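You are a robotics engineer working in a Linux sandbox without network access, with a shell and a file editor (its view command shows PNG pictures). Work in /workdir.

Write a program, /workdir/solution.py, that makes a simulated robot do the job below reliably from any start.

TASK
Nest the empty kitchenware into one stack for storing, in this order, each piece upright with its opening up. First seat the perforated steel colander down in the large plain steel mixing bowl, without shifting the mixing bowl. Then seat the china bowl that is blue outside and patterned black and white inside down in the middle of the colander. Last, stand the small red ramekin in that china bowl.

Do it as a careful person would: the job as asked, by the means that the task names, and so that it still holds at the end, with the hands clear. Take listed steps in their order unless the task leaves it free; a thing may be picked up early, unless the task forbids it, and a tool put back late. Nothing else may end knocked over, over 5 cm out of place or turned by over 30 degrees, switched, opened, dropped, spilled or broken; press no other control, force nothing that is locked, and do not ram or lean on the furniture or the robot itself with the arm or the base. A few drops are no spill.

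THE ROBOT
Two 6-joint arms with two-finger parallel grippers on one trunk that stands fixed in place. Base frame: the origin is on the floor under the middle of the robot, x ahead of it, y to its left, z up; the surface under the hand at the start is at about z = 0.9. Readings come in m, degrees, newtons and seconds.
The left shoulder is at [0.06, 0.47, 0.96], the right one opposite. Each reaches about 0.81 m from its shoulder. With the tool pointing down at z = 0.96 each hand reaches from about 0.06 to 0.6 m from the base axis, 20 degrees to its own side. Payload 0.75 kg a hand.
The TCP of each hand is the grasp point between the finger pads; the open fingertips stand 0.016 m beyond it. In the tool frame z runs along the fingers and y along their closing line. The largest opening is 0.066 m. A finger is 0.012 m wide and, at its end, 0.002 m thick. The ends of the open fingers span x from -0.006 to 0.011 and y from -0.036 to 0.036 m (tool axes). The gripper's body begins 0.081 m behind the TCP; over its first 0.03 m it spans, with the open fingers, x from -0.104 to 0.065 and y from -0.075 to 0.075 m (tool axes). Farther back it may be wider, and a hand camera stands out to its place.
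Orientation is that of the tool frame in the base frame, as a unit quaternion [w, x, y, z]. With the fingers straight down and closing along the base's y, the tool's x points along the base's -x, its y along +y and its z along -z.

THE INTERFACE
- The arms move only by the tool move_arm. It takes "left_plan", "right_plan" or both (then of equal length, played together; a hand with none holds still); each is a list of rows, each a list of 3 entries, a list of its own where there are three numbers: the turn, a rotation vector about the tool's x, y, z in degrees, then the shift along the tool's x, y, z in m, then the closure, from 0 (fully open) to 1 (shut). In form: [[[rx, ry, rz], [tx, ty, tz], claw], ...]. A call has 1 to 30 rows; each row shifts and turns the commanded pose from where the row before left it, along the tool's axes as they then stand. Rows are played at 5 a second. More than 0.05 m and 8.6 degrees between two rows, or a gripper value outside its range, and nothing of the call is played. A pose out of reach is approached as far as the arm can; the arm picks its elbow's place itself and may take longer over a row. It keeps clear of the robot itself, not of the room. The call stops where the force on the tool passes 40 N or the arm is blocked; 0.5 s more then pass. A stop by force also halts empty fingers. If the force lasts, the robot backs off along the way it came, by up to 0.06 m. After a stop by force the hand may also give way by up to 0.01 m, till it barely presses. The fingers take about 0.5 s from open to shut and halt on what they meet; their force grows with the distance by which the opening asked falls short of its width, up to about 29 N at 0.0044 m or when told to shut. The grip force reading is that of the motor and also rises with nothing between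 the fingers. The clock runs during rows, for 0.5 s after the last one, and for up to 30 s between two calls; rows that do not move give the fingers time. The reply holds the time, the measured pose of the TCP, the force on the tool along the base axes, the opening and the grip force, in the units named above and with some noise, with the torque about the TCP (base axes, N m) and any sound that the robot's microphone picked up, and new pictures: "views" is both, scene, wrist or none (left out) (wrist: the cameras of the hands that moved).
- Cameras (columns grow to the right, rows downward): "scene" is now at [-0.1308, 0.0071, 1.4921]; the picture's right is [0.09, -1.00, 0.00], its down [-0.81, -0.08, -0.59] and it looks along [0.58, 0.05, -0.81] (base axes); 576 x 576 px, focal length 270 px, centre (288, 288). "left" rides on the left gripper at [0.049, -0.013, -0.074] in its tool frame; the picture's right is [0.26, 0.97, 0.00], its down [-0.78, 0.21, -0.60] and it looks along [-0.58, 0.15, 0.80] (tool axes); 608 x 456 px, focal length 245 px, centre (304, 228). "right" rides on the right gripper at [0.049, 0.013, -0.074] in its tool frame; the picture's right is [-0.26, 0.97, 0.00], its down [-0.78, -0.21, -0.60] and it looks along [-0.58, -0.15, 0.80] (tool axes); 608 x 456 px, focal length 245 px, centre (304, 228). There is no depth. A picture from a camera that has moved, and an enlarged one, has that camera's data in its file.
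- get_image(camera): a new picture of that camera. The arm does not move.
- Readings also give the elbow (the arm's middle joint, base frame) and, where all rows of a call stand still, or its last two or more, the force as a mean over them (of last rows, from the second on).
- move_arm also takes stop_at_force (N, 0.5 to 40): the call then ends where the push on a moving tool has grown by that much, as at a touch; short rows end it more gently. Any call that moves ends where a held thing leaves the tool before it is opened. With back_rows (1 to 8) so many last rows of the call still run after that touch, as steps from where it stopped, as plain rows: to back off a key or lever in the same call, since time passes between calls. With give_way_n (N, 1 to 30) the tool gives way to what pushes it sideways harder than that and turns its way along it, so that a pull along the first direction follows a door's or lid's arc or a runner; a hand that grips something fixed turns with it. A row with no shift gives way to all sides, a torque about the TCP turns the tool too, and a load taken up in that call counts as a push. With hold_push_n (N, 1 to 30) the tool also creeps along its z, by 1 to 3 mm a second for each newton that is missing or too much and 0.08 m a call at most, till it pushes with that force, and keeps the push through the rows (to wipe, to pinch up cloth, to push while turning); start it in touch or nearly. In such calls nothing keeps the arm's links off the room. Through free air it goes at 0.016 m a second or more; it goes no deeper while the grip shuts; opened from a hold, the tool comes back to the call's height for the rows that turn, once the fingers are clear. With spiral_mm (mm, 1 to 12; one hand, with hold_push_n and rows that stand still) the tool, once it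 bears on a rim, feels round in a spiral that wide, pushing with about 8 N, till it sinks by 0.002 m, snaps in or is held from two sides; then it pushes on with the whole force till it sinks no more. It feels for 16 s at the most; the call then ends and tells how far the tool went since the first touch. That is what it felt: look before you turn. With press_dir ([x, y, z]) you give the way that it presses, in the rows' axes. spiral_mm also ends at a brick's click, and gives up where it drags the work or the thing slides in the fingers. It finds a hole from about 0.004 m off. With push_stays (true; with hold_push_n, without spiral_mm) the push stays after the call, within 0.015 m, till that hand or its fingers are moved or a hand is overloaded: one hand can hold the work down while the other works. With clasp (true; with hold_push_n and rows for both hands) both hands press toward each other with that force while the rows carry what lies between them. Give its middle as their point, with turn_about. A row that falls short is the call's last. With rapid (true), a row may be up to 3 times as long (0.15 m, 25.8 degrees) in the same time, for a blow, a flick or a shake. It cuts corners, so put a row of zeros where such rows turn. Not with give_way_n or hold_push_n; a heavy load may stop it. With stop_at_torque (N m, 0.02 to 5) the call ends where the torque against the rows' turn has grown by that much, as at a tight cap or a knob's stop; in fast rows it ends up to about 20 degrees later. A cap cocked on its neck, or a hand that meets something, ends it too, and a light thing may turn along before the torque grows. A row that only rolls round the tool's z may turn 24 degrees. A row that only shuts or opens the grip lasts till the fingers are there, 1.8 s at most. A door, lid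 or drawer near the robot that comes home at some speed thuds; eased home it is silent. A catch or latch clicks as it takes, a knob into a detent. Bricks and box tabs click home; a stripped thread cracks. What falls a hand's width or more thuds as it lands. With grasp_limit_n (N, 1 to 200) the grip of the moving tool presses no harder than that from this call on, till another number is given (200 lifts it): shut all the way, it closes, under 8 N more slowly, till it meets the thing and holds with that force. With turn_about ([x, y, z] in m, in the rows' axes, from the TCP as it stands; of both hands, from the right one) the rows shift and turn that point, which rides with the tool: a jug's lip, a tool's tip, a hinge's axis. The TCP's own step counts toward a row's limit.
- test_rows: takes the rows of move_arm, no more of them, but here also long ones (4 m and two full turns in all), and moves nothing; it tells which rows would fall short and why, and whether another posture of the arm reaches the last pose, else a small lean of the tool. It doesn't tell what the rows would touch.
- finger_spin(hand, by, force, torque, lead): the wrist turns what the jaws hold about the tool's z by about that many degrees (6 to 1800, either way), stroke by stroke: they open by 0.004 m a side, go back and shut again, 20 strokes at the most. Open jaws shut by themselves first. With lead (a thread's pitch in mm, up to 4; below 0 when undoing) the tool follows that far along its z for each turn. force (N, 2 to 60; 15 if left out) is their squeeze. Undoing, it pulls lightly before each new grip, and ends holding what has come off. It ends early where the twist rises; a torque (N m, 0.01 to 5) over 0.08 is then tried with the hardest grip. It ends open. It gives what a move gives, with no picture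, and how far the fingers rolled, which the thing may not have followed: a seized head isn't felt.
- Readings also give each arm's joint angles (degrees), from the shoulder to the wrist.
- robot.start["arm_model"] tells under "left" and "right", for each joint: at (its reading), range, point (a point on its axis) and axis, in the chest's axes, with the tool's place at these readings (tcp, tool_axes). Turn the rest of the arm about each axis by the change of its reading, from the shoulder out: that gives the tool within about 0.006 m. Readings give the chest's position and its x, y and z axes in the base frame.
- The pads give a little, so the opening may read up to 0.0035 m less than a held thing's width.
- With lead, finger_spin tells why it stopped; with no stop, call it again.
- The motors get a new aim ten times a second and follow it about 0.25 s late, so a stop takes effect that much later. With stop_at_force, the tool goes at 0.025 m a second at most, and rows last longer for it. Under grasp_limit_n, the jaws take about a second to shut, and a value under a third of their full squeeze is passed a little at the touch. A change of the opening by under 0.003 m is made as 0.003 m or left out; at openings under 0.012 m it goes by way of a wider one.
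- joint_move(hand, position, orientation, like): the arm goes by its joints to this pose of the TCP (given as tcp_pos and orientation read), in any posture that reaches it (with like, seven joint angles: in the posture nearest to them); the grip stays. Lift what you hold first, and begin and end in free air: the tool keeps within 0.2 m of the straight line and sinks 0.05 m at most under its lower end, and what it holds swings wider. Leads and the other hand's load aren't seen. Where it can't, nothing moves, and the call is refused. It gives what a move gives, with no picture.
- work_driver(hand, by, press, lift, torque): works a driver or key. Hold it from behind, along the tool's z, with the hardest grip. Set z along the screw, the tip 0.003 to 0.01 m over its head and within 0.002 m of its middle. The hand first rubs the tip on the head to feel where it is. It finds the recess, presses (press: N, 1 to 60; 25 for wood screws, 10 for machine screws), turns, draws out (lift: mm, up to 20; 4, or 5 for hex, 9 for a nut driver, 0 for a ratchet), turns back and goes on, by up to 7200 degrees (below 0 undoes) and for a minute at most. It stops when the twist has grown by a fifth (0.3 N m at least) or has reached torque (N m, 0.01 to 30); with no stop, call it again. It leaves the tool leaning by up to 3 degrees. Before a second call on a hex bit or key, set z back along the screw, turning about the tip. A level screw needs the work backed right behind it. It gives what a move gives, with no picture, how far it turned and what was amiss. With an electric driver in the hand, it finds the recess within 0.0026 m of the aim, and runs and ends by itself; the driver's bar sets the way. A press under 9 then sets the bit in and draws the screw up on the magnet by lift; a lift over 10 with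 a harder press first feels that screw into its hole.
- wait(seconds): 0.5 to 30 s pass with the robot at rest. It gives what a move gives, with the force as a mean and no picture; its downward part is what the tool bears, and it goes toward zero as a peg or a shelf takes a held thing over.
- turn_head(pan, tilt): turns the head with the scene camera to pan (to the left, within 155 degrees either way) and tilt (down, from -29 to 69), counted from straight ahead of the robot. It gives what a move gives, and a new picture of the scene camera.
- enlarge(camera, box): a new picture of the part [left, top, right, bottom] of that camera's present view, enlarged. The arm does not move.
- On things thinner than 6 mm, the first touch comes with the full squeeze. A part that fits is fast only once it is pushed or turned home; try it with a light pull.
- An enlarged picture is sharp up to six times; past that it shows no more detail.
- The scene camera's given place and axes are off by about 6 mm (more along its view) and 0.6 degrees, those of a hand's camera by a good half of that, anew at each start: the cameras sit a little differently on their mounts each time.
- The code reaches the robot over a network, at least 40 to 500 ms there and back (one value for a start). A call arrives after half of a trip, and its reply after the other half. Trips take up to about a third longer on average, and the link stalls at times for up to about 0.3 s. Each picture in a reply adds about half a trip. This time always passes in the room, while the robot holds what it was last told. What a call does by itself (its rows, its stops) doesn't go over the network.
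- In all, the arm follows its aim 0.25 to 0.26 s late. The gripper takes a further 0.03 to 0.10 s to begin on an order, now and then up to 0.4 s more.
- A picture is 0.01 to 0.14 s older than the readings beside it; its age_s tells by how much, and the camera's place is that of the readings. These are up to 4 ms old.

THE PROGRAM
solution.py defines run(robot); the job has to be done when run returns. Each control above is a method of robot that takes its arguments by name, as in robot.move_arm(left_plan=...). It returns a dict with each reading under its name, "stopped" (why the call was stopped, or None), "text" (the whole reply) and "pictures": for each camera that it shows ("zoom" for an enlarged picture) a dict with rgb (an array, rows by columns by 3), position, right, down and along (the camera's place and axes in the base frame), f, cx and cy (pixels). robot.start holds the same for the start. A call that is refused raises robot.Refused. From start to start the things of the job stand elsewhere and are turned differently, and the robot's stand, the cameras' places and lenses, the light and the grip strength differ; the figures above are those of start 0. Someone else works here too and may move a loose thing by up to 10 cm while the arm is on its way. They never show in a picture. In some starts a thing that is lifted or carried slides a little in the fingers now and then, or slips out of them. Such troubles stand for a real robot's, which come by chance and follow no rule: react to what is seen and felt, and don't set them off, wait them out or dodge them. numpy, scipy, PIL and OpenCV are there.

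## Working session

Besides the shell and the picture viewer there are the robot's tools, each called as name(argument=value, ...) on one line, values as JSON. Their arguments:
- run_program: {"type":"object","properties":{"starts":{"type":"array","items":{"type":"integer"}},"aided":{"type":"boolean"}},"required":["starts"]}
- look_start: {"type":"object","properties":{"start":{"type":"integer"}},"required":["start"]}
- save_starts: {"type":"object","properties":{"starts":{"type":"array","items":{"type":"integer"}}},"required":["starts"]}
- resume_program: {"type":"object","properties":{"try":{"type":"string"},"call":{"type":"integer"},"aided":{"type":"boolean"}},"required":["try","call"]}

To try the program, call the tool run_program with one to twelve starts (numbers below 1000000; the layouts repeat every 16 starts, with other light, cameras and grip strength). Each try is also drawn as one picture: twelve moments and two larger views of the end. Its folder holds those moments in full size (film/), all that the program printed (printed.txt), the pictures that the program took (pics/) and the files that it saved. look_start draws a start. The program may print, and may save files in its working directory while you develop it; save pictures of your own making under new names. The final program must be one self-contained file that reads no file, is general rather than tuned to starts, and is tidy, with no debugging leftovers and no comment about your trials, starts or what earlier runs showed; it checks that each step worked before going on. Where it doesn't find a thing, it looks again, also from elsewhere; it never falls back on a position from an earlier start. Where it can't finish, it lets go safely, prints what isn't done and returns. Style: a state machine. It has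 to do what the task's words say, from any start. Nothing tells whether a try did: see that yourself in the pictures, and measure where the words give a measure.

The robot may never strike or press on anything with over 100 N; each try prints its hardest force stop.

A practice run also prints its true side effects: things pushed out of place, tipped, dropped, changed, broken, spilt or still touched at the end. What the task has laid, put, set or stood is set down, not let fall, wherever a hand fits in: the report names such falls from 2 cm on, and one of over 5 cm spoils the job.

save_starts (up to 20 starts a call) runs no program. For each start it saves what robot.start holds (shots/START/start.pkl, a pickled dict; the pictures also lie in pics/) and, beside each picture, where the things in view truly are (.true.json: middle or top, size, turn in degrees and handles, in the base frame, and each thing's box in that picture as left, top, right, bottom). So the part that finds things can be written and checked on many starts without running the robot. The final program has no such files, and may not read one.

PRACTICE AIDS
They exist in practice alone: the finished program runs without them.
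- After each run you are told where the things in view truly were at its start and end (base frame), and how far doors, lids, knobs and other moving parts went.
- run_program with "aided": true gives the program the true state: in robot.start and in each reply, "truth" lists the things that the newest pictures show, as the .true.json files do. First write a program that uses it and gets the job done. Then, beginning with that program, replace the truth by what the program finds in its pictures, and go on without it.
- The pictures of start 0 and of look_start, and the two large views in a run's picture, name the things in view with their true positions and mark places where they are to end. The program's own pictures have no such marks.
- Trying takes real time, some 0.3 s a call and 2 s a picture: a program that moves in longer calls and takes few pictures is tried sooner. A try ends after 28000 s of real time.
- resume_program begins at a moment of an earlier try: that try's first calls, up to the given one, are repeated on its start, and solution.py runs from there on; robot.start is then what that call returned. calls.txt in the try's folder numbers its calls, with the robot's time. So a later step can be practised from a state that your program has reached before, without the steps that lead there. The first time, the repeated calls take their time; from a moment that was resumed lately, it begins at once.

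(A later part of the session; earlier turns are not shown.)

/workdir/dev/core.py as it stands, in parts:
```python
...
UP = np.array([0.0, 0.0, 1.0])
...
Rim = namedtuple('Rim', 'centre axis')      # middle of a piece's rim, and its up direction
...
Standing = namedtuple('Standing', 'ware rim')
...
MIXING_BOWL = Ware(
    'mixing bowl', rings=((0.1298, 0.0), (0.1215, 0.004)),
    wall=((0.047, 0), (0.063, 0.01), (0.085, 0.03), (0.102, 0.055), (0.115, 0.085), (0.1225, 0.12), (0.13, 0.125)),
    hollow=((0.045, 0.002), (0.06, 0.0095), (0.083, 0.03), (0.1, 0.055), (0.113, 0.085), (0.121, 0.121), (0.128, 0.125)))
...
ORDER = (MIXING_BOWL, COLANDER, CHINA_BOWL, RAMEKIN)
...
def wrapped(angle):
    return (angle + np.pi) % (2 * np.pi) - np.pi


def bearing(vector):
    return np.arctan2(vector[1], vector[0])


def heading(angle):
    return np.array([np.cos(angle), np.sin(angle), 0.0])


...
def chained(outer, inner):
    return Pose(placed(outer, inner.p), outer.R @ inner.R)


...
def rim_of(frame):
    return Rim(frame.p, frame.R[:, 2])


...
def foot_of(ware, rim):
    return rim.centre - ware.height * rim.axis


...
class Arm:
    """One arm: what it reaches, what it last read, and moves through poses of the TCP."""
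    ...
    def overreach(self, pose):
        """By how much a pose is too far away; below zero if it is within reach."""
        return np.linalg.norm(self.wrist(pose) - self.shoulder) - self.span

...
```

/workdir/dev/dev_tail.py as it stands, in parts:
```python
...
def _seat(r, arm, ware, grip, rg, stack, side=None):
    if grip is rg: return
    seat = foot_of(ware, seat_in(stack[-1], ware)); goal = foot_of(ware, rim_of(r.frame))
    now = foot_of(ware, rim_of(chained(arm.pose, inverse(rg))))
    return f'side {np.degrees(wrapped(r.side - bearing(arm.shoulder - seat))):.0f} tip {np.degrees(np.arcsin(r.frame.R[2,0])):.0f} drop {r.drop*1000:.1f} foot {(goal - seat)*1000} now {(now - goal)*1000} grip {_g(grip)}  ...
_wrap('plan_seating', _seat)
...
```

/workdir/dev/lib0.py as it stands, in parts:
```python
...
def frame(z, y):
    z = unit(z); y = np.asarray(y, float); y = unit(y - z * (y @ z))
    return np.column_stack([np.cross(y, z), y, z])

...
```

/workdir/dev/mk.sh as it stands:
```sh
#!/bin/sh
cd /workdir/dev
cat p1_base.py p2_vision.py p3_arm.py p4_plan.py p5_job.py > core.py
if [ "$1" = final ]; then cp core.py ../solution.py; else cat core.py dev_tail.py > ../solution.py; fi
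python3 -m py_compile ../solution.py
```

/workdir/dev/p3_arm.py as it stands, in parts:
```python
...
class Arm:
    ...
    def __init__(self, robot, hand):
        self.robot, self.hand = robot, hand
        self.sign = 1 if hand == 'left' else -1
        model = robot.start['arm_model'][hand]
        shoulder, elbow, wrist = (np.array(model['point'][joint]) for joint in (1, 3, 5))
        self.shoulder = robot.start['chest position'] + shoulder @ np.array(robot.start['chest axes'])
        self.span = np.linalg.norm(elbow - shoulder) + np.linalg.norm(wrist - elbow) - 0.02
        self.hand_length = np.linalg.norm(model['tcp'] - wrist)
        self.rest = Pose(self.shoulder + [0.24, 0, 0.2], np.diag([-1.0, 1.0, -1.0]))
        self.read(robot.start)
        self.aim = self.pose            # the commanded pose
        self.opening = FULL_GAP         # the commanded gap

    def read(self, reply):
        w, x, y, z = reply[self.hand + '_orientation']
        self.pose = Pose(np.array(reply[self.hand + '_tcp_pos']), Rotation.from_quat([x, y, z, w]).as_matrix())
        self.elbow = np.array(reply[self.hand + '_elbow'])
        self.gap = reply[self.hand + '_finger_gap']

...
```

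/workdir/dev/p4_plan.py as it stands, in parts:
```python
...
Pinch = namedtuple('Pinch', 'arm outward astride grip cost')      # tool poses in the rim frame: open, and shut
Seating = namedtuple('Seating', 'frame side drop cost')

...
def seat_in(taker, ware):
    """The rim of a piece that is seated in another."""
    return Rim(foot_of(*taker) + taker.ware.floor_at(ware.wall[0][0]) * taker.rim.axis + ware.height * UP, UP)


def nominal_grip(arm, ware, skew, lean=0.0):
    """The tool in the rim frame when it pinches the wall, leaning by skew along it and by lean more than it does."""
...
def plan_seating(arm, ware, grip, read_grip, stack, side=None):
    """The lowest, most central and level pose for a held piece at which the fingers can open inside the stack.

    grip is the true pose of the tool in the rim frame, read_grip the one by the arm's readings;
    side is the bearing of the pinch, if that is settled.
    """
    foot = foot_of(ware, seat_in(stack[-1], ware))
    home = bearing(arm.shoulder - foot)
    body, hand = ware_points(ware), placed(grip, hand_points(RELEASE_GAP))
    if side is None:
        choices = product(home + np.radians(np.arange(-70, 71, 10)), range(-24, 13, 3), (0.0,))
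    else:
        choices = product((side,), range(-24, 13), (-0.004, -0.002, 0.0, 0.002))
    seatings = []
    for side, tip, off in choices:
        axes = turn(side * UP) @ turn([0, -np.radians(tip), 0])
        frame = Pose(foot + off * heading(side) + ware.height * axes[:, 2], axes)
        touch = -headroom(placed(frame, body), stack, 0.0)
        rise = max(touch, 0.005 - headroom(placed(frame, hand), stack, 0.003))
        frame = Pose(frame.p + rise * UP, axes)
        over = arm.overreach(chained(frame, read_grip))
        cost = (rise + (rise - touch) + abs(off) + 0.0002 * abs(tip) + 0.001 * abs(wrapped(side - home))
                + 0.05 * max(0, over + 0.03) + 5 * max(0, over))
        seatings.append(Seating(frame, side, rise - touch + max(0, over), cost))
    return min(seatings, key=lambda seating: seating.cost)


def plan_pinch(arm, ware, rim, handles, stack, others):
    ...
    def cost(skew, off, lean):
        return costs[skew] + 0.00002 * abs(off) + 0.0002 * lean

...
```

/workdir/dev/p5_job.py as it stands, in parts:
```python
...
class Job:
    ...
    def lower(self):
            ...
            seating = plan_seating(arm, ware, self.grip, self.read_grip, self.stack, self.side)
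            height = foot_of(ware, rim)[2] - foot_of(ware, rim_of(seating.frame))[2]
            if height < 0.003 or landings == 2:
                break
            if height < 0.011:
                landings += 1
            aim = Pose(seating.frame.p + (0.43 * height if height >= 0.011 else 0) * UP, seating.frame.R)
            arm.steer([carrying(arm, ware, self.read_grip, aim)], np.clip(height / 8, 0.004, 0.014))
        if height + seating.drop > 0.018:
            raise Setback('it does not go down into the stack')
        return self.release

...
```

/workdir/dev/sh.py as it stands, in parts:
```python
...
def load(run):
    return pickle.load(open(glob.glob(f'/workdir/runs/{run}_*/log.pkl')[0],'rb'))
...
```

```bash
cd /workdir/dev && sed -i 's/0.00002 \* abs(off) + 0.0002 \* lean/0.00002 * abs(off) + 0.5 * ware.radius * np.radians(lean)/' p4_plan.py && ./mk.sh && cat > t12.py <<'E'
from tools import *
import types
from core import *
s=pickle.load(open('/workdir/shots/0/start.pkl','rb'))
arm=Arm(types.SimpleNamespace(start=s),'left')
for k,D in ((1,.66),(1,.684),(1,.70),(2,.65),(2,.67),(3,.65),(3,.67)):
  c=arm.shoulder+D*heading(-1.0)
  stack=[Standing(MIXING_BOWL,Rim(np.r_[c[:2],1.025],UP))]
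  for w in ORDER[1:k]: stack.append(Standing(w,seat_in(stack[-1],w)))
  w=ORDER[k]
  for skew in (0,9,18,27,36,-18,-27):
    g=nominal_grip(arm,w,skew); s0=plan_seating(arm,w,g,g,stack); st=plan_seating(arm,w,g,g,stack,s0.side)
    seat=seat_in(stack[-1],w); d=foot_of(w,rim_of(st.frame))-foot_of(w,seat)
    print(w.name,D,skew,f"side {np.degrees(wrapped(st.side-bearing(arm.shoulder-seat.centre))):3.0f} tip {np.degrees(np.arcsin(st.frame.R[2,0])):2.0f} dr {d@heading(st.side)*1000:2.0f} dz {d[2]*1000:2.0f} drop {st.drop*1000:1.0f} cost {s0.cost*1000:.0f} {st.cost*1000:.0f} over {arm.overreach(chained(st.frame,g))*1000:.0f}")
E
python3 t12.py
```

```text
colander 0.66 0 side   0 tip  3 dr  0 dz  3 drop 0 cost 5 5 over -4
colander 0.66 9 side  10 tip  4 dr  0 dz  4 drop 0 cost 7 7 over -1
colander 0.66 18 side  20 tip  4 dr  0 dz  4 drop 0 cost 9 6 over -12
colander 0.66 27 side  20 tip  4 dr  0 dz  4 drop 0 cost 9 6 over -23
colander 0.66 36 side  20 tip  4 dr  0 dz  4 drop 0 cost 11 5 over -33
colander 0.66 -18 side -20 tip  4 dr  0 dz  4 drop 0 cost 11 6 over -12
colander 0.66 -27 side -20 tip  4 dr  0 dz  4 drop 0 cost 12 6 over -23
colander 0.684 0 side   0 tip -2 dr -4 dz 21 drop 19 cost 52 46 over -1
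colander 0.684 9 side  10 tip -1 dr -4 dz 16 drop 14 cost 51 36 over -0
colander 0.684 18 side  20 tip  2 dr  0 dz  8 drop 7 cost 33 19 over 0
colander 0.684 27 side  30 tip  4 dr  0 dz  4 drop 0 cost 10 7 over -7
colander 0.684 36 side  40 tip  4 dr  0 dz  4 drop 0 cost 12 6 over -27
colander 0.684 -18 side -20 tip  1 dr -4 dz 10 drop 6 cost 38 22 over -1
colander 0.684 -27 side -30 tip  4 dr  0 dz  4 drop 0 cost 13 7 over -7
colander 0.7 0 side   0 tip -9 dr  2 dz 44 drop 0 cost 52 48 over -23
colander 0.7 9 side   0 tip -9 dr  2 dz 44 drop 0 cost 53 48 over -22
colander 0.7 18 side  10 tip -9 dr  2 dz 44 drop 0 cost 53 48 over -30
colander 0.7 27 side  30 tip  2 dr -2 dz  7 drop 4 cost 26 18 over 0
colander 0.7 36 side  40 tip  4 dr  0 dz  4 drop 0 cost 12 6 over -13
colander 0.7 -18 side -10 tip -9 dr  2 dz 44 drop 0 cost 53 48 over -30
colander 0.7 -27 side -30 tip  1 dr -4 dz 11 drop 6 cost 33 24 over -1
china bowl 0.65 0 side   0 tip  4 dr -4 dz 15 drop 12 cost 51 33 over -0
china bowl 0.65 9 side  20 tip  5 dr -2 dz 16 drop 13 cost 42 33 over -0
china bowl 0.65 18 side  30 tip  9 dr  0 dz  7 drop 1 cost 12 12 over -1
china bowl 0.65 27 side  40 tip 10 dr  0 dz  9 drop 1 cost 21 13 over -16
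china bowl 0.65 36 side  50 tip 12 dr  2 dz 11 drop 0 cost 27 17 over -34
china bowl 0.65 -18 side -30 tip  9 dr  0 dz  8 drop 2 cost 13 13 over -0
china bowl 0.65 -27 side -40 tip 11 dr  2 dz  9 drop 1 cost 23 16 over -14
china bowl 0.67 0 side   0 tip -1 dr -2 dz 37 drop 36 cost 86 77 over -0
china bowl 0.67 9 side  10 tip  0 dr  0 dz 37 drop 37 cost 76 76 over -0
china bowl 0.67 18 side  30 tip  2 dr -4 dz 27 drop 26 cost 62 59 over -2
china bowl 0.67 27 side  40 tip  9 dr  0 dz 12 drop 6 cost 22 22 over -0
china bowl 0.67 36 side  50 tip 12 dr  2 dz 11 drop 0 cost 28 17 over -16
china bowl 0.67 -18 side -30 tip  2 dr -4 dz 29 drop 28 cost 71 63 over -1
china bowl 0.67 -27 side -40 tip  9 dr -2 dz 12 drop 1 cost 24 23 over 1
ramekin 0.65 0 side   0 tip -12 dr  0 dz 13 drop 5 cost 25 25 over 1
ramekin 0.65 9 side  10 tip -12 dr  0 dz 17 drop 9 cost 30 30 over -2
ramekin 0.65 18 side  40 tip -7 dr  0 dz 11 drop 7 cost 28 22 over -0
ramekin 0.65 27 side  60 tip  0 dr  0 dz 21 drop 21 cost 44 44 over -1
ramekin 0.65 36 side  70 tip 12 dr  0 dz 41 drop 32 cost 78 78 over -5
ramekin 0.65 -18 side -30 tip -8 dr  0 dz 19 drop 13 cost 38 36 over -0
ramekin 0.65 -27 side -60 tip  1 dr  2 dz 21 drop 20 cost 47 46 over 0
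ramekin 0.67 0 side   0 tip -19 dr -4 dz 26 drop 13 cost 55 48 over -3
ramekin 0.67 9 side  10 tip -17 dr -2 dz 26 drop 16 cost 67 53 over 1
ramekin 0.67 18 side  20 tip -15 dr -2 dz 28 drop 18 cost 61 52 over -1
ramekin 0.67 27 side  40 tip -8 dr  0 dz 25 drop 20 cost 50 49 over -0
ramekin 0.67 36 side  50 tip -7 dr  2 dz 41 drop 35 cost 82 81 over -18
ramekin 0.67 -18 side -20 tip -15 dr -2 dz 30 drop 19 cost 61 56 over 0
ramekin 0.67 -27 side -50 tip -9 dr  0 dz 34 drop 28 cost 66 66 over -1
```

```bash
cd /workdir/dev && python3 - <<'E'
s=open('p3_arm.py').read()
s=s.replace("np.linalg.norm(wrist - elbow) - 0.02","np.linalg.norm(wrist - elbow) - 0.017")
open('p3_arm.py','w').write(s)
s=open('p4_plan.py').read()
s=s.replace("'frame side drop cost'","'frame side rise cost'").replace("Seating(frame, side, rise - touch + max(0, over), cost)","Seating(frame, side, rise, cost)")
open('p4_plan.py','w').write(s)
s=open('p5_job.py').read()
s=s.replace("height + seating.drop > 0.018","height + seating.rise > 0.04")
open('p5_job.py','w').write(s)
s=open('dev_tail.py').read()
s=s.replace(" drop {r.drop*1000:.1f}","")
open('dev_tail.py','w').write(s)
s=open('t8.py').read()
s=s.replace(" drop {st.drop*1000:1.0f}","")
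open('t8.py','w').write(s)
E
./mk.sh; python3 t8.py | cut -c1-250
```

```text
1629
 0 l off   0 lean 14 skew  -0 side   0 tip  3 dr  0 dz  3 top  0/ 0 | r off   0 lean 16 skew  -0 side   0 tip  8 dr  0 dz  6 top  0/ 4 | r off   0 lean  4 skew  18 side -40 tip -2 dr  0 dz  1 top 16/15 2.4
 1 l off   0 lean 14 skew  -0 side   0 tip  3 dr  0 dz  3 top  0/ 8 | r off -25 lean 16 skew  -0 side   0 tip  8 dr  0 dz  6 top  0/ 0 | r off   0 lean  4 skew  -0 side   0 tip  0 dr  0 dz  0 top  1/ 0 2.2
 2 l off   0 lean 14 skew  -0 side   0 tip  3 dr  0 dz  3 top  0/ 0 | r off   0 lean 15 skew  18 side -20 tip  9 dr  0 dz  9 top  0/ 6 | r off -15 lean 27 skew  18 side -40 tip -6 dr -2 dz  7 top 42/21 2.3
 3 l off   0 lean 14 skew  -0 side   0 tip  3 dr  0 dz  3 top  0/12 | r off -15 lean 16 skew  -0 side   0 tip  8 dr  0 dz  6 top  0/ 0 | r off   0 lean  4 skew  -0 side   0 tip  0 dr  0 dz  0 top 10/ 0 2.2
 4 l off -15 lean 14 skew  -0 side   0 tip  3 dr  0 dz  3 top  0/ 0 | r off   0 lean 16 skew  -0 side   0 tip  8 dr  0 dz  6 top  0/ 3 | r off -20 lean  4 skew  18 side -40 tip -2 dr  0 dz  1 top 18/14 2.5
 5 l off   0 lean 14 skew  -0 side   0 tip  3 dr  0 dz  3 top  0/ 0 | r off   0 lean 16 skew  -0 side   0 tip  8 dr  0 dz  6 top  0/ 0 | r off   0 lean  4 skew  -0 side   0 tip  0 dr  0 dz  0 top 11/13 2.4
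 6 l off   0 lean 14 skew  -0 side   0 tip  3 dr  0 dz  3 top  0/14 | r off   0 lean 16 skew  -0 side   0 tip  8 dr  0 dz  6 top  0/ 0 | r off -10 lean 10 skew   9 side   0 tip  0 dr  0 dz  0 top 23/ 0 2.3
 7 l off   0 lean 12 skew -27 side  30 tip  4 dr  0 dz  4 top  0/12 | r off   0 lean 16 skew  -0 side   0 tip  8 dr  0 dz  6 top  0/ 0 | r off -30 lean  4 skew   9 side   0 tip  0 dr  0 dz  0 top 18/ 0 2.2
 8 l off   0 lean 14 skew  -0 side   0 tip  3 dr  0 dz  3 top  0/ 7 | r off   0 lean 16 skew  -0 side   0 tip  8 dr  0 dz  6 top  0/ 0 | r off -15 lean  7 skew   9 side   0 tip  0 dr  0 dz  0 top 20/ 4 2.3
 9 l off   0 lean 14 skew  -0 side   0 tip  3 dr  0 dz  3 top  0/ 0 | r off -20 lean 16 skew  -0 side   0 tip  8 dr  0 dz  6 top  0/ 0 | r off -45 lean  7 skew  18 side -10 tip  0 dr  0 dz  1 top 21/11 2.2
10 l off   0 lean 14 skew  -0 side   0 tip  3 dr  0 dz  3 top  0/10 | r off -25 lean 16 skew  -0 side   0 tip  8 dr  0 dz  6 top  0/ 0 | r off -15 lean 10 skew   9 side   0 tip  0 dr  0 dz  0 top 23/ 0 2.3
11 l off   0 lean 14 skew  -0 side   0 tip  3 dr  0 dz  3 top  0/ 0 | r off   0 lean 16 skew  -0 side   0 tip  8 dr  0 dz  6 top  0/ 0 | r off   0 lean  4 skew  -0 side   0 tip  0 dr  0 dz  0 top 15/14 2.3
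12 l off   0 lean 14 skew  -0 side   0 tip  3 dr  0 dz  3 top  0/ 5 | r off   0 lean 16 skew  -0 side   0 tip  8 dr  0 dz  6 top  0/ 2 | r off -15 lean 16 skew   9 side -30 tip  0 dr  0 dz  0 top 30/18 2.3
13 l off   0 lean 14 skew  -0 side   0 tip  3 dr  0 dz  3 top  0/ 0 | r off   0 lean 16 skew  -0 side   0 tip  8 dr  0 dz  6 top  0/ 0 | r off   0 lean  4 skew  -0 side   0 tip  0 dr  0 dz  0 top  7/13 2.2
14 l off   0 lean 14 skew  -0 side   0 tip  3 dr  0 dz  3 top  0/11 | r off   0 lean 15 skew  18 side -20 tip 10 dr  0 dz  8 top  0/ 5 | r off -35 lean  4 skew  18 side -40 tip -4 dr  0 dz  4 top 18/20 2.3
15 l off   0 lean 14 skew  -0 side   0 tip  3 dr  0 dz  3 top  0/ 7 | r off -30 lean 16 skew  -0 side   0 tip  8 dr  0 dz  6 top  0/ 0 | r off   0 lean  4 skew  -0 side   0 tip  0 dr  0 dz  0 top  0/ 4 2.2
```

run_program(starts=[0,2,7], aided=true)

```text
start 0: the program ran to its end; ended at 165 s after 135 calls; force stops 0; side effects: none; picture: runs/006_start0/film.png
truly, at the start (base frame, m): colander middle [0.41, 0.33, 0.962], turned -90.0 degrees; steel mixing bowl middle [0.4, 0.05, 0.962], turned -90.0 degrees; serving bowl middle [0.4, -0.253, 0.937], turned 10.0 degrees; ramekin middle [0.607, -0.244, 0.923], turned -14.0 degrees; pork rind middle [0.555, -0.425, 0.946], turned -72.0 degrees; pork rind middle [0.581, -0.426, 0.957], turned -104.0 degrees; hot plate knob middle [0.57, 0.537, 0.942], turned to -90.0 degrees (shut -90.0, open 90.0); pork rind middle [0.581, -0.435, 0.939], turned -68.0 degrees; pork rind middle [0.6, -0.479, 0.95], turned -49.0 degrees; pork rind middle [0.587, -0.467, 0.931], turned -36.0 degrees; pork rind middle [0.586, -0.38, 0.934], turned -150.0 degrees; pork rind middle [0.621, -0.443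, 0.958], turned 22.0 degrees; pork rind middle [0.604, -0.391, 0.945], turned -147.0 degrees; pork rind middle [0.614, -0.458, 0.941], turned -25.0 degrees; pork rind middle [0.604, -0.414, 0.933], turned -166.0 degrees; pork rind middle [0.608, -0.367, 0.948], turned -142.0 degrees
truly, at the end (base frame, m): colander middle [0.403, 0.053, 0.974], turned -122.0 degrees; steel mixing bowl middle [0.403, 0.053, 0.962], turned -90.0 degrees; serving bowl middle [0.405, 0.055, 0.971], turned 17.0 degrees; ramekin middle [0.405, 0.054, 0.963], turned 22.0 degrees; pork rind middle [0.581, -0.426, 0.957], turned -104.0 degrees; pork rind middle [0.6, -0.479, 0.95], turned -49.0 degrees; pork rind middle [0.587, -0.467, 0.931], turned -36.0 degrees; pork rind middle [0.621, -0.443, 0.958], turned 22.0 degrees; pork rind middle [0.614, -0.458, 0.941], turned -25.0 degrees; pork rind middle [0.608, -0.367, 0.948], turned -142.0 degrees; pork rind middle [0.619, -0.43, 0.941], turned 174.0 degrees; large glass bowl middle [0.615, -0.425, 0.938], turned -90.0 degrees; pork rind middle [0.634, -0.478, 0.949], turned -23.0 degrees; pork rind middle [0.638, -0.404, 0.944], turned 141.0 degrees; pork rind middle [0.649, -0.448, 0.943], turned 63.0 degrees; pork rind middle [0.652, -0.398, 0.963], turned 115.0 degrees
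truly, parts that move: hot plate knob turns from -90 (shut) to 90 (open) degrees: -90 at the start, -90 to -90 on the way, -90 at the end; left table drawer slides from 0 (shut) to 340 (open) mm: 0 at the start, 0 to 0 on the way, 0 at the end; blender speed dial turns from -60 (shut) to 60 (open) degrees: -60 at the start, -60 to -60 on the way, -60 at the end; middle table drawer slides from 0 (shut) to 340 (open) mm: 0 at the start, 0 to 0 on the way, 0 at the end; blender pulse button slides from 0 (shut) to 3 (open) mm: -0 at the start, -0 to -0 on the way, -0 at the end; right table drawer slides from 0 (shut) to 340 (open) mm: 0 at the start, 0 to 0 on the way, 0 at the end
china bowl: it is not where it was

start 2: the program ran to its end; ended at 147 s after 122 calls; force stops 0; side effects: none; picture: runs/006_start2/film.png
truly, at the start (base frame, m): colander middle [0.46, 0.33, 0.962], turned -90.0 degrees; steel mixing bowl middle [0.45, 0.05, 0.962], turned -90.0 degrees; serving bowl middle [0.371, -0.272, 0.937], turned -124.0 degrees; ramekin middle [0.709, -0.175, 0.923], turned -62.0 degrees; pork rind middle [0.605, -0.425, 0.946], turned -72.0 degrees; pork rind middle [0.631, -0.426, 0.957], turned -104.0 degrees; hot plate knob middle [0.62, 0.537, 0.942], turned to -90.0 degrees (shut -90.0, open 90.0); pork rind middle [0.631, -0.435, 0.939], turned -68.0 degrees; pork rind middle [0.65, -0.479, 0.95], turned -49.0 degrees; pork rind middle [0.636, -0.38, 0.934], turned -150.0 degrees; pork rind middle [0.654, -0.391, 0.945], turned -147.0 degrees; pork rind middle [0.671, -0.443, 0.958], turned 22.0 degrees; pork rind middle [0.664, -0.458, 0.941], turned -25.0 degrees; pork rind middle [0.654, -0.414, 0.933], turned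 -166.0 degrees; pork rind middle [0.658, -0.367, 0.948], turned -142.0 degrees; pork rind middle [0.669, -0.43, 0.941], turned 174.0 degrees
truly, at the end (base frame, m): colander middle [0.457, 0.054, 0.974], turned -112.0 degrees; steel mixing bowl middle [0.457, 0.053, 0.962], turned -90.0 degrees; serving bowl middle [0.461, 0.05, 0.971], turned -117.0 degrees; ramekin middle [0.461, 0.051, 0.962], turned -27.0 degrees; pork rind middle [0.631, -0.426, 0.957], turned -104.0 degrees; pork rind middle [0.65, -0.479, 0.95], turned -49.0 degrees; pork rind middle [0.671, -0.443, 0.958], turned 22.0 degrees; pork rind middle [0.664, -0.458, 0.941], turned -25.0 degrees; large glass bowl middle [0.665, -0.425, 0.938], turned -90.0 degrees; pork rind middle [0.684, -0.478, 0.949], turned -23.0 degrees; pork rind middle [0.688, -0.404, 0.944], turned 141.0 degrees; right table drawer middle [0.499, -0.54, 0.765], slid to 0.0 (shut 0.0, open 0.34); pork rind middle [0.699, -0.448, 0.943], turned 63.0 degrees
truly, parts that move: hot plate knob turns from -90 (shut) to 90 (open) degrees: -90 at the start, -90 to -90 on the way, -90 at the end; left table drawer slides from 0 (shut) to 340 (open) mm: 0 at the start, 0 to 0 on the way, 0 at the end; blender speed dial turns from -60 (shut) to 60 (open) degrees: -60 at the start, -60 to -60 on the way, -60 at the end; middle table drawer slides from 0 (shut) to 340 (open) mm: 0 at the start, 0 to 0 on the way, 0 at the end; blender pulse button slides from 0 (shut) to 3 (open) mm: -0 at the start, -0 to -0 on the way, -0 at the end; right table drawer slides from 0 (shut) to 340 (open) mm: 0 at the start, 0 to 0 on the way, 0 at the end

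start 7: the program ran to its end; ended at 230 s after 139 calls; force stops 0; side effects: none; picture: runs/006_start7/film.png
truly, at the start (base frame, m): colander middle [0.46, 0.23, 0.962], turned -90.0 degrees; steel mixing bowl middle [0.398, -0.125, 0.962], turned -174.0 degrees; serving bowl middle [0.365, -0.418, 0.937], turned -7.0 degrees; ramekin middle [0.634, -0.264, 0.923], turned 123.0 degrees; hot plate knob middle [0.62, 0.437, 0.942], turned to -90.0 degrees (shut -90.0, open 90.0); tea towel middle [0.415, 0.761, 0.903], its own corners [[0.315, 0.634, 0.901], [0.321, 0.634, 0.903], [0.32, 0.642, 0.904], [0.317, 0.645, 0.907]], 26% lying open; left table drawer middle [0.499, 0.54, 0.765], slid to 0.0 (shut 0.0, open 0.34)
truly, at the end (base frame, m): colander middle [0.391, -0.122, 0.974], turned -75.0 degrees; steel mixing bowl middle [0.391, -0.122, 0.962], turned -178.0 degrees; serving bowl middle [0.388, -0.126, 0.971], turned 35.0 degrees; ramekin middle [0.387, -0.125, 0.963], turned 143.0 degrees; pork rind middle [0.605, -0.525, 0.946], turned -72.0 degrees; pork rind middle [0.631, -0.526, 0.957], turned -104.0 degrees; pork rind middle [0.631, -0.535, 0.939], turned -68.0 degrees; pork rind middle [0.654, -0.491, 0.945], turned -147.0 degrees; pork rind middle [0.658, -0.467, 0.948], turned -142.0 degrees; pork rind middle [0.637, -0.567, 0.931], turned -36.0 degrees; pork rind middle [0.65, -0.579, 0.95], turned -49.0 degrees; pork rind middle [0.654, -0.514, 0.933], turned -166.0 degrees; pork rind middle [0.671, -0.543, 0.958], turned 22.0 degrees; pork rind middle [0.664, -0.558, 0.941], turned -25.0 degrees; large glass bowl middle [0.665, -0.525, 0.938], turned -90.0 degrees; pork rind middle [0.669, -0.53, 0.941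], turned 174.0 degrees
truly, parts that move: hot plate knob turns from -90 (shut) to 90 (open) degrees: -90 at the start, -90 to -90 on the way, -90 at the end; left table drawer slides from 0 (shut) to 340 (open) mm: 0 at the start, 0 to 0 on the way, 0 at the end; blender speed dial turns from -60 (shut) to 60 (open) degrees: -60 at the start, -60 to -60 on the way, -60 at the end; blender pulse button slides from 0 (shut) to 3 (open) mm: -0 at the start, -0 to -0 on the way, -0 at the end; middle table drawer slides from 0 (shut) to 340 (open) mm: 0 at the start, 0 to 0 on the way, 0 at the end; right table drawer slides from 0 (shut) to 340 (open) mm: 0 at the start, 0 to 0 on the way, 0 at the end
colander: it is not where it was
```

```bash
cd /workdir/runs/ && cut -c1-200 006_start0/dev.txt
```

```text
== survey mixing bowl t=0.0
   #2 fit mix s s=0.63 move=[-13.2  -1.6  15.6] axis=[ 0.1 -1.1] err=[-13.3  14.7  16.1] true=[400.  50. 962.] tilt 0
      find_handles 170 0.12
   #3 fit mix s s=0.60 move=[-17.3  -2.1  15.4] axis=[ 0.  -1.2] err=[-13.2  14.8  15.9] true=[400.  50. 962.] tilt 0
== locate colander t=1.1
   #5 fit col s s=0.56 move=[ 2.7  2.  -6. ] axis=[-0.2  0.2] err=[ 8.   6.7 -5.5] true=[410. 330. 962.] tilt 0
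      find_handles 90 0.69
      plan_pinch left 159 [r 111 d 28 [14. -0.]] cost 3.7
== sight_stack colander t=3.4
   #7 fit mix s s=0.64 move=[-0.6 -0.2  0.7] axis=[0.1 0.1] err=[2.4 5.7 1.2] true=[400.  50. 962.] tilt 0
   #8 r t=8.9 p=[ 246.1 -180.8 1291.3] lag=[-2.7 -0.7 -4.3] F=26 gap=65.9 over=-15 
   #9 fit mix r s=0.69 move=[ -7.6 -19.6  -2.9] axis=[ 1.8 -0.1] err=[ -7.  -13.7  -2.4] true=[400.  50. 962.] tilt 0
   #10 fit mix r s=0.74 move=[ 1.   0.4 -0.2] axis=[ 2.6 -0.6] err=[ -6.9 -12.8  -2.6] true=[400.  50. 962.] tilt 0
== approach colander t=8.9
   #11 l t=12.7 p=[ 293.4  379.6 1081.5] lag=[ 2.2  0.1 -2.3] F=15 gap=46.0 over=-213 
== close_in colander t=12.7
   #12 fit col l s=0.71 move=[  5.5  -1.  -11.6] axis=[-2.8 -0.7] err=[  9.5   2.4 -11. ] true=[410. 330. 962.] tilt 0
   #13 l t=15.3 p=[ 311.   372.7 1010.9] lag=[ 1.5 -0.2  4.1] F=8 gap=46.0 over=-272 
   #14 l t=16.8 p=[313.9 372.1 997.3] lag=[ 1.6 -0.5  4.5] F=8 gap=46.0 over=-277 
== grasp colander t=16.8
   #15 l t=18.8 p=[313.3 372.8 996.1] lag=[1.  0.2 3.3] F=9 gap=2.9 over=-277 
   #16 fit col l s=0.62 move=[ 0.1 -2.2 -1.3] axis=[-5.6 -2. ] err=[ 12.1   7.3 -14.8] true=[410. 325. 964.] tilt 2
== lift colander t=18.8
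   #17 l t=22.6 p=[ 314.2  375.6 1169.9] lag=[-3.1  1.1 -1.8] F=22 gap=3.2 over=-119 
   #18 fit col l s=0.77 move=[ 1.5  0.4 -1.5] axis=[ 2.7 -0.7] err=[ 10.4   5.  -14. ] true=[ 406.  329. 1126.] tilt 6
== carry colander t=22.6
      plan_seating side 0 tip 3 foot [0.  0.  3.6] now [ 11.5 278.9 148.1] grip [r 113 d 26 [14. -1.]] read [r 113 d 37 [14. -1.]]
   #19 l t=26.1 p=[ 331.4  143.  1162.1] lag=[ 0.9  0.1 -6.2] F=29 gap=3.2 over=-39 
   #20 fit col l s=0.72 move=[-1.5 -1.7 -0.4] axis=[ 0.5 -2.4] err=[  9.7  -1.1 -14. ] true=[ 392.   58. 1121.] tilt 4
== lower colander t=26.1
   #21 fit col sr s=0.68 move=[-0.7 11.3 -0.6] axis=[ 3.7 -2.1] err=[ 5.8  9.3 -2.9] true=[ 392.   58. 1121.] tilt 4
   #21 fit mix sr s=0.69 move=[-0.9  0.3  0.6] axis=[ 0.2 -0. ] err=[2.4 6.1 1.1] true=[399.  50. 962.] tilt 0
      plan_seating side 0 tip 4 foot [0.  0.  4.1] now [ -8.8  13.8 142.2] grip [r 113 d 27 [15. -1.]] read [r 103 d 41 [17.  0.]]
   #23 l t=29.2 p=[ 341.9  128.4 1076.1] lag=[  1.6  -1.5 -11.3] F=12 gap=3.2 over=-82 
   #24 fit col sr s=0.69 move=[-3.3 -2.1  2. ] axis=[ 3.3 -3.3] err=[2.3 6.  0. ] true=[ 400.   43. 1033.] tilt 4
   #24 fit mix sr s=0.56 move=[-1.3  0.2  1.3] axis=[0.4 0.2] err=[1.9 5.7 1.8] true=[399.  50. 962.] tilt 0
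      plan_seating side 0 tip 4 foot [0.  0.  4.1] now [-3.8 -3.1 57.1] grip [r 113 d 29 [16. -0.]] read [r 103 d 43 [17.  1.]]
   #26 l t=32.1 p=[ 342.5  129.6 1036.7] lag=[  2.7  -1.5 -17. ] F=20 gap=3.2 over=-106 
   #27 fit col sr s=0.64 move=[-0.3 -1.   0.6] axis=[ 3.2 -3.9] err=[1.9 6.4 0. ] true=[403.  45. 994.] tilt 5
   #27 fit mix sr s=0.49 move=[-0.4  0.2  0.9] axis=[-0.2  0.1] err=[3.3 5.8 1.4] true=[399.  50. 962.] tilt 0
      plan_seating side 0 tip 4 foot [0.  0.  4.3] now [-1.1 -0.2 18. ] grip [r 113 d 30 [16. -0.]] read [r 103 d 44 [17.  1.]]
   #29 l t=34.5 p=[ 340.7  129.8 1022.4] lag=[  2.2  -1.8 -19.4] F=22 gap=3.0 over=-117 
   #30 fit col sr s=0.64 move=[-0.4  0.   2.2] axis=[ 2.  -2.8] err=[2.1 5.7 0.9] true=[403.  46. 982.] tilt 3
   #30 fit mix sr s=0.46 move=[-0.1  0.   1.7] axis=[-0.4 -0.2] err=[3.9 5.9 2.2] true=[399.  50. 962.] tilt 0
      plan_seating side 0 tip 4 foot [0.  0.  4.3] now [ 0.3 -1.   6.7] grip [r 113 d 31 [15. -0.]] read [r 103 d 44 [16.  1.]]
   #32 l t=36.7 p=[ 340.1  130.2 1019.6] lag=[  1.2  -1.6 -16.5] F=18 gap=3.0 over=-119 
   #33 fit col sr s=0.65 move=[-0.1  0.1  0.2] axis=[ 2.  -2.6] err=[1.5 6.  0.3] true=[403.  46. 980.] tilt 3
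   #33 fit mix sr s=0.47 move=[-0.1  0.1  1.6] axis=[-0.3 -0.1] err=[3.7 6.1 1.1] true=[399.  50. 963.] tilt 0
      plan_seating side 0 tip 4 foot [0.  0.  4.1] now [-0.2 -0.9  4.2] grip [r 113 d 30 [15. -0.]] read [r 103 d 44 [16.  1.]]
   #35 l t=38.6 p=[ 339.8  130.9 1019.3] lag=[ -0.1  -0.8 -13.8] F=7 gap=3.0 over=-117 
   #36 fit col sr s=0.65 move=[-0.6 -0.4 -0.8] axis=[ 2.8 -2.9] err=[2.  5.7 0.8] true=[401.  47. 978.] tilt 4
   #36 fit mix sr s=0.48 move=[-0.   0.2  1.5] axis=[-0.2 -0.2] err=[3.7 6.1 2. ] true=[399.  50. 962.] tilt 0
      plan_seating side 0 tip 4 foot [0.  0.  4.3] now [-2.5  0.1  2.6] grip [r 113 d 31 [15. -0.]] read [r 103 d 44 [17.  2.]]
== release colander t=38.6
   #38 l t=41.2 p=[ 340.   130.7 1019.9] lag=[  0.1  -1.  -13.2] F=5 gap=13.9 over=-117 
   #39 l t=43.3 p=[ 338.4  133.3 1054. ] lag=[  1.7  -1.6 -18.9] F=11 gap=14.3 over=-97 
   #40 l t=44.9 p=[ 332.2  137.6 1117.9] lag=[ 0.6 -1.4 -6.4] F=18 gap=14.1 over=-63 
   #41 l t=47.6 p=[ 302.2  464.8 1156. ] lag=[ 2.2 -5.3 -3.9] F=12 gap=14.1 over=-122 
== inspect colander t=47.6
   #42 fit col sr s=0.71 move=[-3.4  3.1  2.3] axis=[-2.4  2.2] err=[2.8 5.5 0.4] true=[399.  51. 974.] tilt 3
== locate china bowl t=47.6
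   #44 r t=50.9 p=[ 297.7 -468.7 1164.3] lag=[-2.3  1.2  4.4] F=10 gap=65.9 over=-123 
   #46 fit chi s s=0.96 move=[ 3.4 -1.4 -2.1] axis=[-0.3 -0.1] err=[ 8.7  6.6 -1.6] true=[ 400. -253.  937.] tilt 0
      colour_match 0.89
      plan_pinch right -147 [r 90 d 25 [16. -0.]] cost 9.4
== sight_stack china bowl t=51.9
   #48 fit col s s=0.74 move=[ 1.9 -0.  -1.6] axis=[-2.7  2. ] err=[ 5.   5.6 -1.2] true=[399.  51. 974.] tilt 3
   #49 l t=57.3 p=[ 232.9  255.3 1313.3] lag=[-3.4 -2.2  1.5] F=19 gap=14.1 over=-20 
   #50 fit col l s=0.74 move=[-6.8 -8.4 -1.7] axis=[-4.8  3.1] err=[ 0.5 -4.  -1. ] true=[399.  51. 974.] tilt 3
   #51 fit col l s=0.87 move=[ 1.8 -2.3 -0.6] axis=[-3.3  2.1] err=[ 0.7 -5.2 -1.8] true=[399.  51. 974.] tilt 3
== approach china bowl t=57.3
   #52 r t=61.3 p=[ 315.1 -304.7 1033.4] lag=[0.4 0.1 0.3] F=12 gap=46.0 over=-225 
== close_in china bowl t=61.3
   #53 fit chi r s=0.68 move=[-58.6 -17.8   2.5] axis=[ 3.5 -2.4] err=[0.4 0.3 3.1] true=[ 345. -262.  937.] tilt 0
china bowl: it is not where it was
== recover china bowl t=61.3
   #54 r t=63.6 p=[ 310.8 -307.7 1063.2] lag=[ 0.7 -0.1 -9.6] F=11 gap=46.0 over=-199 
   #55 r t=65.4 p=[ 302.  -313.  1138.2] lag=[-0.1 -0.3 -6. ] F=13 gap=46.0 over=-145 
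   #56 r t=68.1 p=[ 298.2 -470.3 1157. ] lag=[-1.8 -0.4 -2.9] F=16 gap=46.0 over=-123 
== locate china bowl t=68.1
   #57 l t=70.7 p=[ 297.5  471.2 1164.7] lag=[-2.5  1.1  4.8] F=8 gap=14.1 over=-122 
   #59 fit chi s s=0.94 move=[ 2.4 -0.5 -1.5] axis=[-0.4  0. ] err=[ 7.7  6.5 -1. ] true=[ 345. -262.  937.] tilt 0
      colour_match 0.72
      plan_pinch left 157 [r 91 d 20 [ 51. -18.]] cost 41.6
      plan_pinch right -144 [r 90 d 25 [16. -0.]] cost 9.5
== sight_stack china bowl t=71.7
   #61 fit col s s=0.74 move=[ 0.1  0.  -1.7] axis=[-2.7  2. ] err=[ 5.1  5.6 -1.3] true=[399.  51. 974.] tilt 3
   #62 l t=77.2 p=[ 232.6  258.  1311.3] lag=[-3.7  0.5 -0.5] F=15 gap=14.1 over=-20 
   #63 fit col l s=0.76 move=[-5.8 -9.2 -2.4] axis=[-5.1  3.8] err=[ 1.8 -5.5 -1.7] true=[399.  51. 974.] tilt 3
   #64 fit col l s=0.62 move=[ 1.  -0.6 -3.2] axis=[-4.3  5.4] err=[ 2.  -7.8 -4.8] true=[399.  51. 974.] tilt 3
== approach china bowl t=77.2
   #65 r t=81.0 p=[ 263.8 -320.5 1032. ] lag=[ 0.5 -0.9 -1.1] F=10 gap=46.0 over=-258 
== close_in china bowl t=81.0
   #66 fit chi r s=0.99 move=[ -8.6 -10.6   2.8] axis=[ 1.9 -1. ] err=[-3.9 -2.6  3.4] true=[ 345. -262.  937.] tilt 0
   #67 r t=83.1 p=[ 267.3 -320.1  980.9] lag=[-0.7 -1.1  2.8] F=8 gap=46.0 over=-296 
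   #68 r t=84.7 p=[ 270.5 -317.6  968.9] lag=[-0.3 -0.3  2.5] F=7 gap=46.0 over=-299 
== grasp china bowl t=84.7
   #69 r t=86.6 p=[ 271.2 -317.8  967.8] lag=[ 0.4 -0.5  1.4] F=9 gap=7.0 over=-299 
   #70 fit chi r s=0.74 move=[ 2.6 -0.6  0.1] axis=[ 0.6 -1.4] err=[ 1.2 -4.   0.5] true=[ 345. -261.  938.] tilt 0
== lift china bowl t=86.6
   #71 r t=90.6 p=[ 268.5 -317.9 1149.5] lag=[-2.4 -0.9 -6. ] F=19 gap=7.2 over=-146 
   #72 fit chi r s=0.69 move=[ 0.5  0.8 -0. ] axis=[-2.6  0.9] err=[ 2.7 -2.1  4.5] true=[ 343. -263. 1114.] tilt 4
== carry china bowl t=90.6
      plan_seating side -10 tip 6 foot [ 0.   0.  10.2] now [ -57.9 -320.7  133. ] grip [r 93 d 19 [12.  3.]] read [r 93 d 17 [12.  3.]]
   #73 r t=94.8 p=[ 334.2  -14.  1136.5] lag=[ -0.5  -1.  -11.6] F=34 gap=7.2 over=-2 
   #74 fit chi r s=0.66 move=[ 1.3  0.4 -2.6] axis=[ 0.6 -5.2] err=[ 2.8 -5.2 -0.6] true=[ 395.   61. 1115.] tilt 5
== lower china bowl t=94.8
   #75 fit chi sl s=0.61 move=[ 2.  12.1  0.6] axis=[-1.5 -3.9] err=[ 6.1  6.3 -2.9] true=[ 395.   61. 1115.] tilt 5
   #75 fit col sl s=0.66 move=[-0.4 -0.1 -0.7] axis=[-2.9  2.2] err=[ 4.9  5.3 -0.2] true=[399.  51. 974.] tilt 3
      plan_seating side -10 tip 9 foot [0.  0.  7.6] now [ -3.3  14.9 132.1] grip [r 93 d 25 [17. -0.]] read [r 103 d 21 [17.  1.]]
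   #77 r t=97.7 p=[ 340.3  -12.3 1081.8] lag=[-1.3  0.7 -6.9] F=1 gap=7.2 over=-4 
   #78 fit chi sl s=0.58 move=[-4.1 -0.2  4.3] axis=[2.8 3.2] err=[2.9 5.2 0.5] true=[ 402.   56. 1047.] tilt 4
   #78 fit col sl s=0.64 move=[-0.3 -0.2 -0.4] axis=[-3.   2.2] err=[5.1 5.3 0.1] true=[399.  51. 974.] tilt 3
      plan_seating side -10 tip 11 foot [-1.4 -1.5  8.7] now [-1.   5.6 66.4] grip [r 90 d 30 [18.  0.]] read [r 100 d 26 [17.  1.]]
   #80 r t=100.1 p=[ 344.4  -13.2 1050.2] lag=[-1.  -2.2 -8.1] F=17 gap=7.2 over=-2 
   #81 fit chi sl s=0.60 move=[-0.1  0.6 -0.5] axis=[5.9 5.8] err=[ 3.2  6.  -0.4] true=[ 406.   51. 1008.] tilt 8
   #81 fit col sl s=0.65 move=[-0.1 -0.2 -1.4] axis=[-2.7  2.1] err=[ 5.   5.3 -0.9] true=[399.  51. 974.] tilt 3
      plan_seating side -10 tip 10 foot [-1.4 -1.5  7.4] now [ 1.2 -0.4 28.1] grip [r 90 d 29 [17.  0.]] read [r 101 d 25 [17.  1.]]
   #83 r t=102.6 p=[ 344.1  -10.  1035.7] lag=[-0.8 -1.9 -9.1] F=37 gap=7.2 over=-1 
   #84 fit chi sl s=0.70 move=[ 1.7  0.3 -0.4] axis=[6.5 6.6] err=[ 5.1  5.8 -1.8] true=[406.  53. 991.] tilt 9
   #84 fit col sl s=0.57 move=[ 2.7 -0.8 -1.4] axis=[-1.   1.8] err=[ 5.   5.1 -1.1] true=[400.  51. 974.] tilt 2
      plan_seating side -10 tip 9 foot [0.  0.  6.7] now [ 1.3 -0.5 10.5] grip [r 92 d 27 [16.  0.]] read [r 102 d 23 [16.  2.]]
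   #86 r t=104.8 p=[ 344.2   -8.9 1016.4] lag=[  0.   -0.1 -17.4] F=32 gap=7.0 over=-8 
   #87 fit chi sl s=0.79 move=[ 0.9 -1.   5.6] axis=[5.  4.6] err=[ 6.1  5.9 -1.3] true=[406.  55. 975.] tilt 7
   #87 fit col sl s=0.42 move=[ 2.3  4.7 -3.7] axis=[-2.8  1.6] err=[ 2.5  7.8 -3.3] true=[404.  54. 974.] tilt 1
      plan_seating side -10 tip 7 foot [1.4 1.5 8.8] now [-0.4 -3.3 -7.3] grip [r 92 d 27 [13. -0.]] read [r 102 d 22 [12.  1.]]
== release china bowl t=104.8
   #89 r t=107.3 p=[ 344.7   -9.  1016.6] lag=[  0.5  -0.2 -17.2] F=8 gap=14.3 over=-8 
   #90 r t=109.3 p=[ 344.7   -9.6 1049.1] lag=[  2.    1.7 -24.5] F=10 gap=14.1 over=-1 
   #91 r t=111.0 p=[ 343.2  -14.4 1123.6] lag=[  4.    3.9 -20.4] F=35 gap=14.1 over=-1 
   #92 r t=114.4 p=[ 305.5 -470.6 1155.4] lag=[ 5.5 -0.7 -4.5] F=14 gap=14.1 over=-123 
== inspect china bowl t=114.4
   #93 fit chi sl s=0.82 move=[ 2.5  1.4 -1.5] axis=[ 0.1 -0.4] err=[ 4.1  5.4 -0. ] true=[406.  56. 971.] tilt 1
== locate ramekin t=114.4
   #95 l t=117.3 p=[ 296.7  471.  1164.1] lag=[-3.3  0.9  4.2] F=9 gap=14.1 over=-122 
   #97 fit ram s s=0.91 move=[ 6.9 -1.8 -2. ] axis=[0.3 0.3] err=[ 9.8  7.1 -2. ] true=[ 607. -244.  923.] tilt 0
      colour_match 1.00
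      plan_pinch right -157 [r 43 d 18 [ 7. -0.]] cost 11.8
== sight_stack ramekin t=118.3
   #99 fit col s s=0.72 move=[ 4.3 -5.  -0.9] axis=[ 0.2 -0.4] err=[ 4.6  6.  -0.6] true=[403.  53. 974.] tilt 1
   #100 l t=123.7 p=[ 235.4  258.3 1311.4] lag=[-3.1 -0.6 -0.9] F=26 gap=14.1 over=-20 
   #101 fit col l s=0.75 move=[-4.9 -9.6 -0.6] axis=[-1.   0.1] err=[ 1.  -4.2 -0.3] true=[403.  53. 974.] tilt 1
   #102 fit col l s=0.87 move=[ 0.2 -1.  -1.6] axis=[-0.4 -0.3] err=[ 0.5 -4.8 -1.9] true=[403.  53. 974.] tilt 1
== approach ramekin t=123.7
   #103 r t=128.5 p=[ 566.9 -257.2 1002.7] lag=[-0.7 -1.7 -3.8] F=10 gap=46.0 over=-8 
== close_in ramekin t=128.5
   #104 fit ram r s=1.00 move=[-8.3 -8.   4.9] axis=[ 2.8 -1. ] err=[-2.2  0.5  4.9] true=[ 607. -244.  923.] tilt 0
   #105 r t=130.4 p=[ 566.  -259.5  964.9] lag=[-0.6 -0.   2.7] F=10 gap=46.0 over=-21 
   #106 r t=132.0 p=[ 566.5 -260.7  951.9] lag=[-0.4 -0.1  4.1] F=9 gap=46.0 over=-25 
== grasp ramekin t=132.0
   #107 r t=133.9 p=[ 566.6 -261.6  948.3] lag=[-0.3 -1.   0.5] F=10 gap=4.9 over=-25 
   #108 fit ram r s=0.91 move=[-1.2  4.9  1.2] axis=[ 1.3 -1.4] err=[ 1.1 -1.8  5. ] true=[ 603. -238.  924.] tilt 1
== lift ramekin t=133.9
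   #109 r t=137.7 p=[ 567.6 -261.  1103.9] lag=[  6.2   2.  -25.2] F=20 gap=4.9 over=-3 
   #110 fit ram r s=0.81 move=[ 1.   0.3 -2.2] axis=[-14.2  -7.2] err=[ 1.1 -0.2  2.8] true=[ 609. -237. 1091.] tilt 16
== carry ramekin t=137.7
      plan_seating side 0 tip -9 foot [0.  0.  6.1] now [ 202.6 -290.4  121. ] grip [r 44 d 16 [ 3. -1.]] read [r 44 d 11 [ 3. -1.]]
   #111 r t=142.2 p=[ 387.2   10.2 1121.9] lag=[ 1.7 -2.8 -6.6] F=5 gap=4.9 over=-1 
   #112 fit ram r s=0.87 move=[-0.5 -1.1  1.6] axis=[-14.2 -18.5] err=[ 0.3 -3.8  1.2] true=[ 414.   53. 1121.] tilt 26
== lower ramekin t=142.2
   #113 fit ram sl s=0.88 move=[4.4 7.3 0.1] axis=[-16.1 -17.4] err=[ 6.7  4.6 -3.1] true=[ 414.   53. 1121.] tilt 26
   #113 fit col sl s=0.62 move=[-0.2  0.1  0. ] axis=[-2.   1.8] err=[6.8 3.7 0.5] true=[403.  53. 974.] tilt 1
      plan_seating side 0 tip -5 foot [ 0.  -0.   3.3] now [ 12.7   7.9 153.7] grip [r 44 d 20 [ 6. -0.]] read [r 51 d 12 [6. 2.]]
   #115 r t=145.2 p=[ 380.7   10.5 1049.2] lag=[ 0.3 -0.9 -5.8] F=20 gap=4.9 over=-2 
   #116 fit ram sl s=0.86 move=[-0.1 -0.   1.9] axis=[-8.  -9.7] err=[ 6.2  3.8 -1.6] true=[ 406.   53. 1037.] tilt 15
   #116 fit col sl s=0.61 move=[-0.2  0.1 -0. ] axis=[-2.  2.] err=[6.8 3.5 0.4] true=[403.  53. 974.] tilt 1
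      plan_seating side 0 tip -5 foot [ 0.  -0.   4.8] now [ 1.   4.1 68.2] grip [r 44 d 22 [6. 1.]] read [r 52 d 13 [6. 3.]]
   #118 r t=147.6 p=[ 381.3    9.  1013.7] lag=[-1.1 -1.5 -7.3] F=28 gap=4.9 over=-1 
   #119 fit ram sl s=0.78 move=[ 0.5  0.3 -0.5] axis=[-4.2 -8.1] err=[ 6.4  4.3 -2.2] true=[406.  51. 997.] tilt 10
   #119 fit col sl s=0.60 move=[-0.4  0.3  0.7] axis=[-1.9  2.2] err=[6.5 3.4 1.1] true=[403.  53. 974.] tilt 1
      plan_seating side 0 tip -6 foot [0. 0. 4.] now [-0.3  1.8 28.1] grip [r 44 d 20 [ 4. -0.]] read [r 52 d 11 [4. 2.]]
   #121 r t=150.1 p=[384.5   7.8 999.5] lag=[ 1.  -2.7 -7.7] F=6 gap=4.9 over=1 
   #122 fit ram sl s=0.87 move=[-0.8 -0.4  3. ] axis=[-6.1 -3.1] err=[7.3 3.  0.6] true=[408.  49. 981.] tilt 8
   #122 fit col sl s=0.58 move=[-0.5  0.1  0.6] axis=[-1.8  2.3] err=[6.2 3.2 1. ] true=[403.  53. 974.] tilt 1
      plan_seating side 0 tip -5 foot [ 0.  -0.   7.3] now [ 3.4 -3.5 11.5] grip [r 44 d 24 [5. 3.]] read [r 52 d 15 [5. 5.]]
   #124 r t=152.3 p=[383.4  10.8 994.9] lag=[ 1.2 -2.3 -5.9] F=12 gap=4.9 over=-1 
   #125 fit ram sl s=0.83 move=[-0.  -0.3 -0.1] axis=[-3.8 -4.7] err=[7.6 3.1 0.8] true=[406.  52. 976.] tilt 8
   #125 fit col sl s=0.57 move=[-0.3  0.1  0.3] axis=[-1.7  2.3] err=[6.4 3.2 0.7] true=[403.  53. 974.] tilt 1
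      plan_seating side 0 tip -5 foot [-1.1 -1.7  7.1] now [1.8 2.  6.9] grip [r 44 d 24 [5. 4.]] read [r 51 d 15 [5. 6.]]
   #127 r t=154.4 p=[382.2   9.9 988.7] lag=[ 1.  -1.5 -6.2] F=31 gap=4.9 over=-1 
   #128 fit ram sl s=0.84 move=[-0.5 -0.3  0.5] axis=[-3.1 -4.6] err=[7.4 2.  1.4] true=[404.  52. 969.] tilt 8
   #128 fit col sl s=0.57 move=[-0.5  0.1  0.8] axis=[-1.6  2.4] err=[6.  3.  1.2] true=[403.  53. 974.] tilt 1
      plan_seating side 0 tip -5 foot [-1.1 -1.7  6.8] now [-0.6  0.9  0.7] grip [r 43 d 24 [5. 4.]] read [r 51 d 15 [5. 6.]]
== release ramekin t=154.4
   #130 r t=157.0 p=[382.2   9.9 989.8] lag=[ 1.  -1.5 -5.1] F=32 gap=14.1 over=-1 
   #131 r t=159.0 p=[ 382.7    6.8 1011.8] lag=[  2.3   0.4 -22.7] F=17 gap=14.1 over=-2 
   #132 r t=161.1 p=[ 380.4   -5.7 1115.4] lag=[  1.9   4.3 -27.4] F=6 gap=14.1 over=-1 
   #133 r t=164.5 p=[ 303.9 -468.7 1157.2] lag=[ 3.9  1.2 -2.7] F=15 gap=14.1 over=-123 
== inspect ramekin t=164.5
   #134 fit ram sl s=0.85 move=[-5.7  2.8  1.2] axis=[0.9 0.4] err=[3.3 5.3 1.2] true=[405.  54. 963.] tilt 1
 END mixing bowl [0.403, 0.053, 0.962] tilt 0 [0.9, 1.025]
 END colander [0.403, 0.053, 0.974] tilt 1 [0.91, 1.039]
 END china bowl [0.405, 0.055, 0.971] tilt 1 [0.933, 1.01]
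 END ramekin [0.405, 0.054, 0.963] tilt 1 [0.939, 0.986]
```

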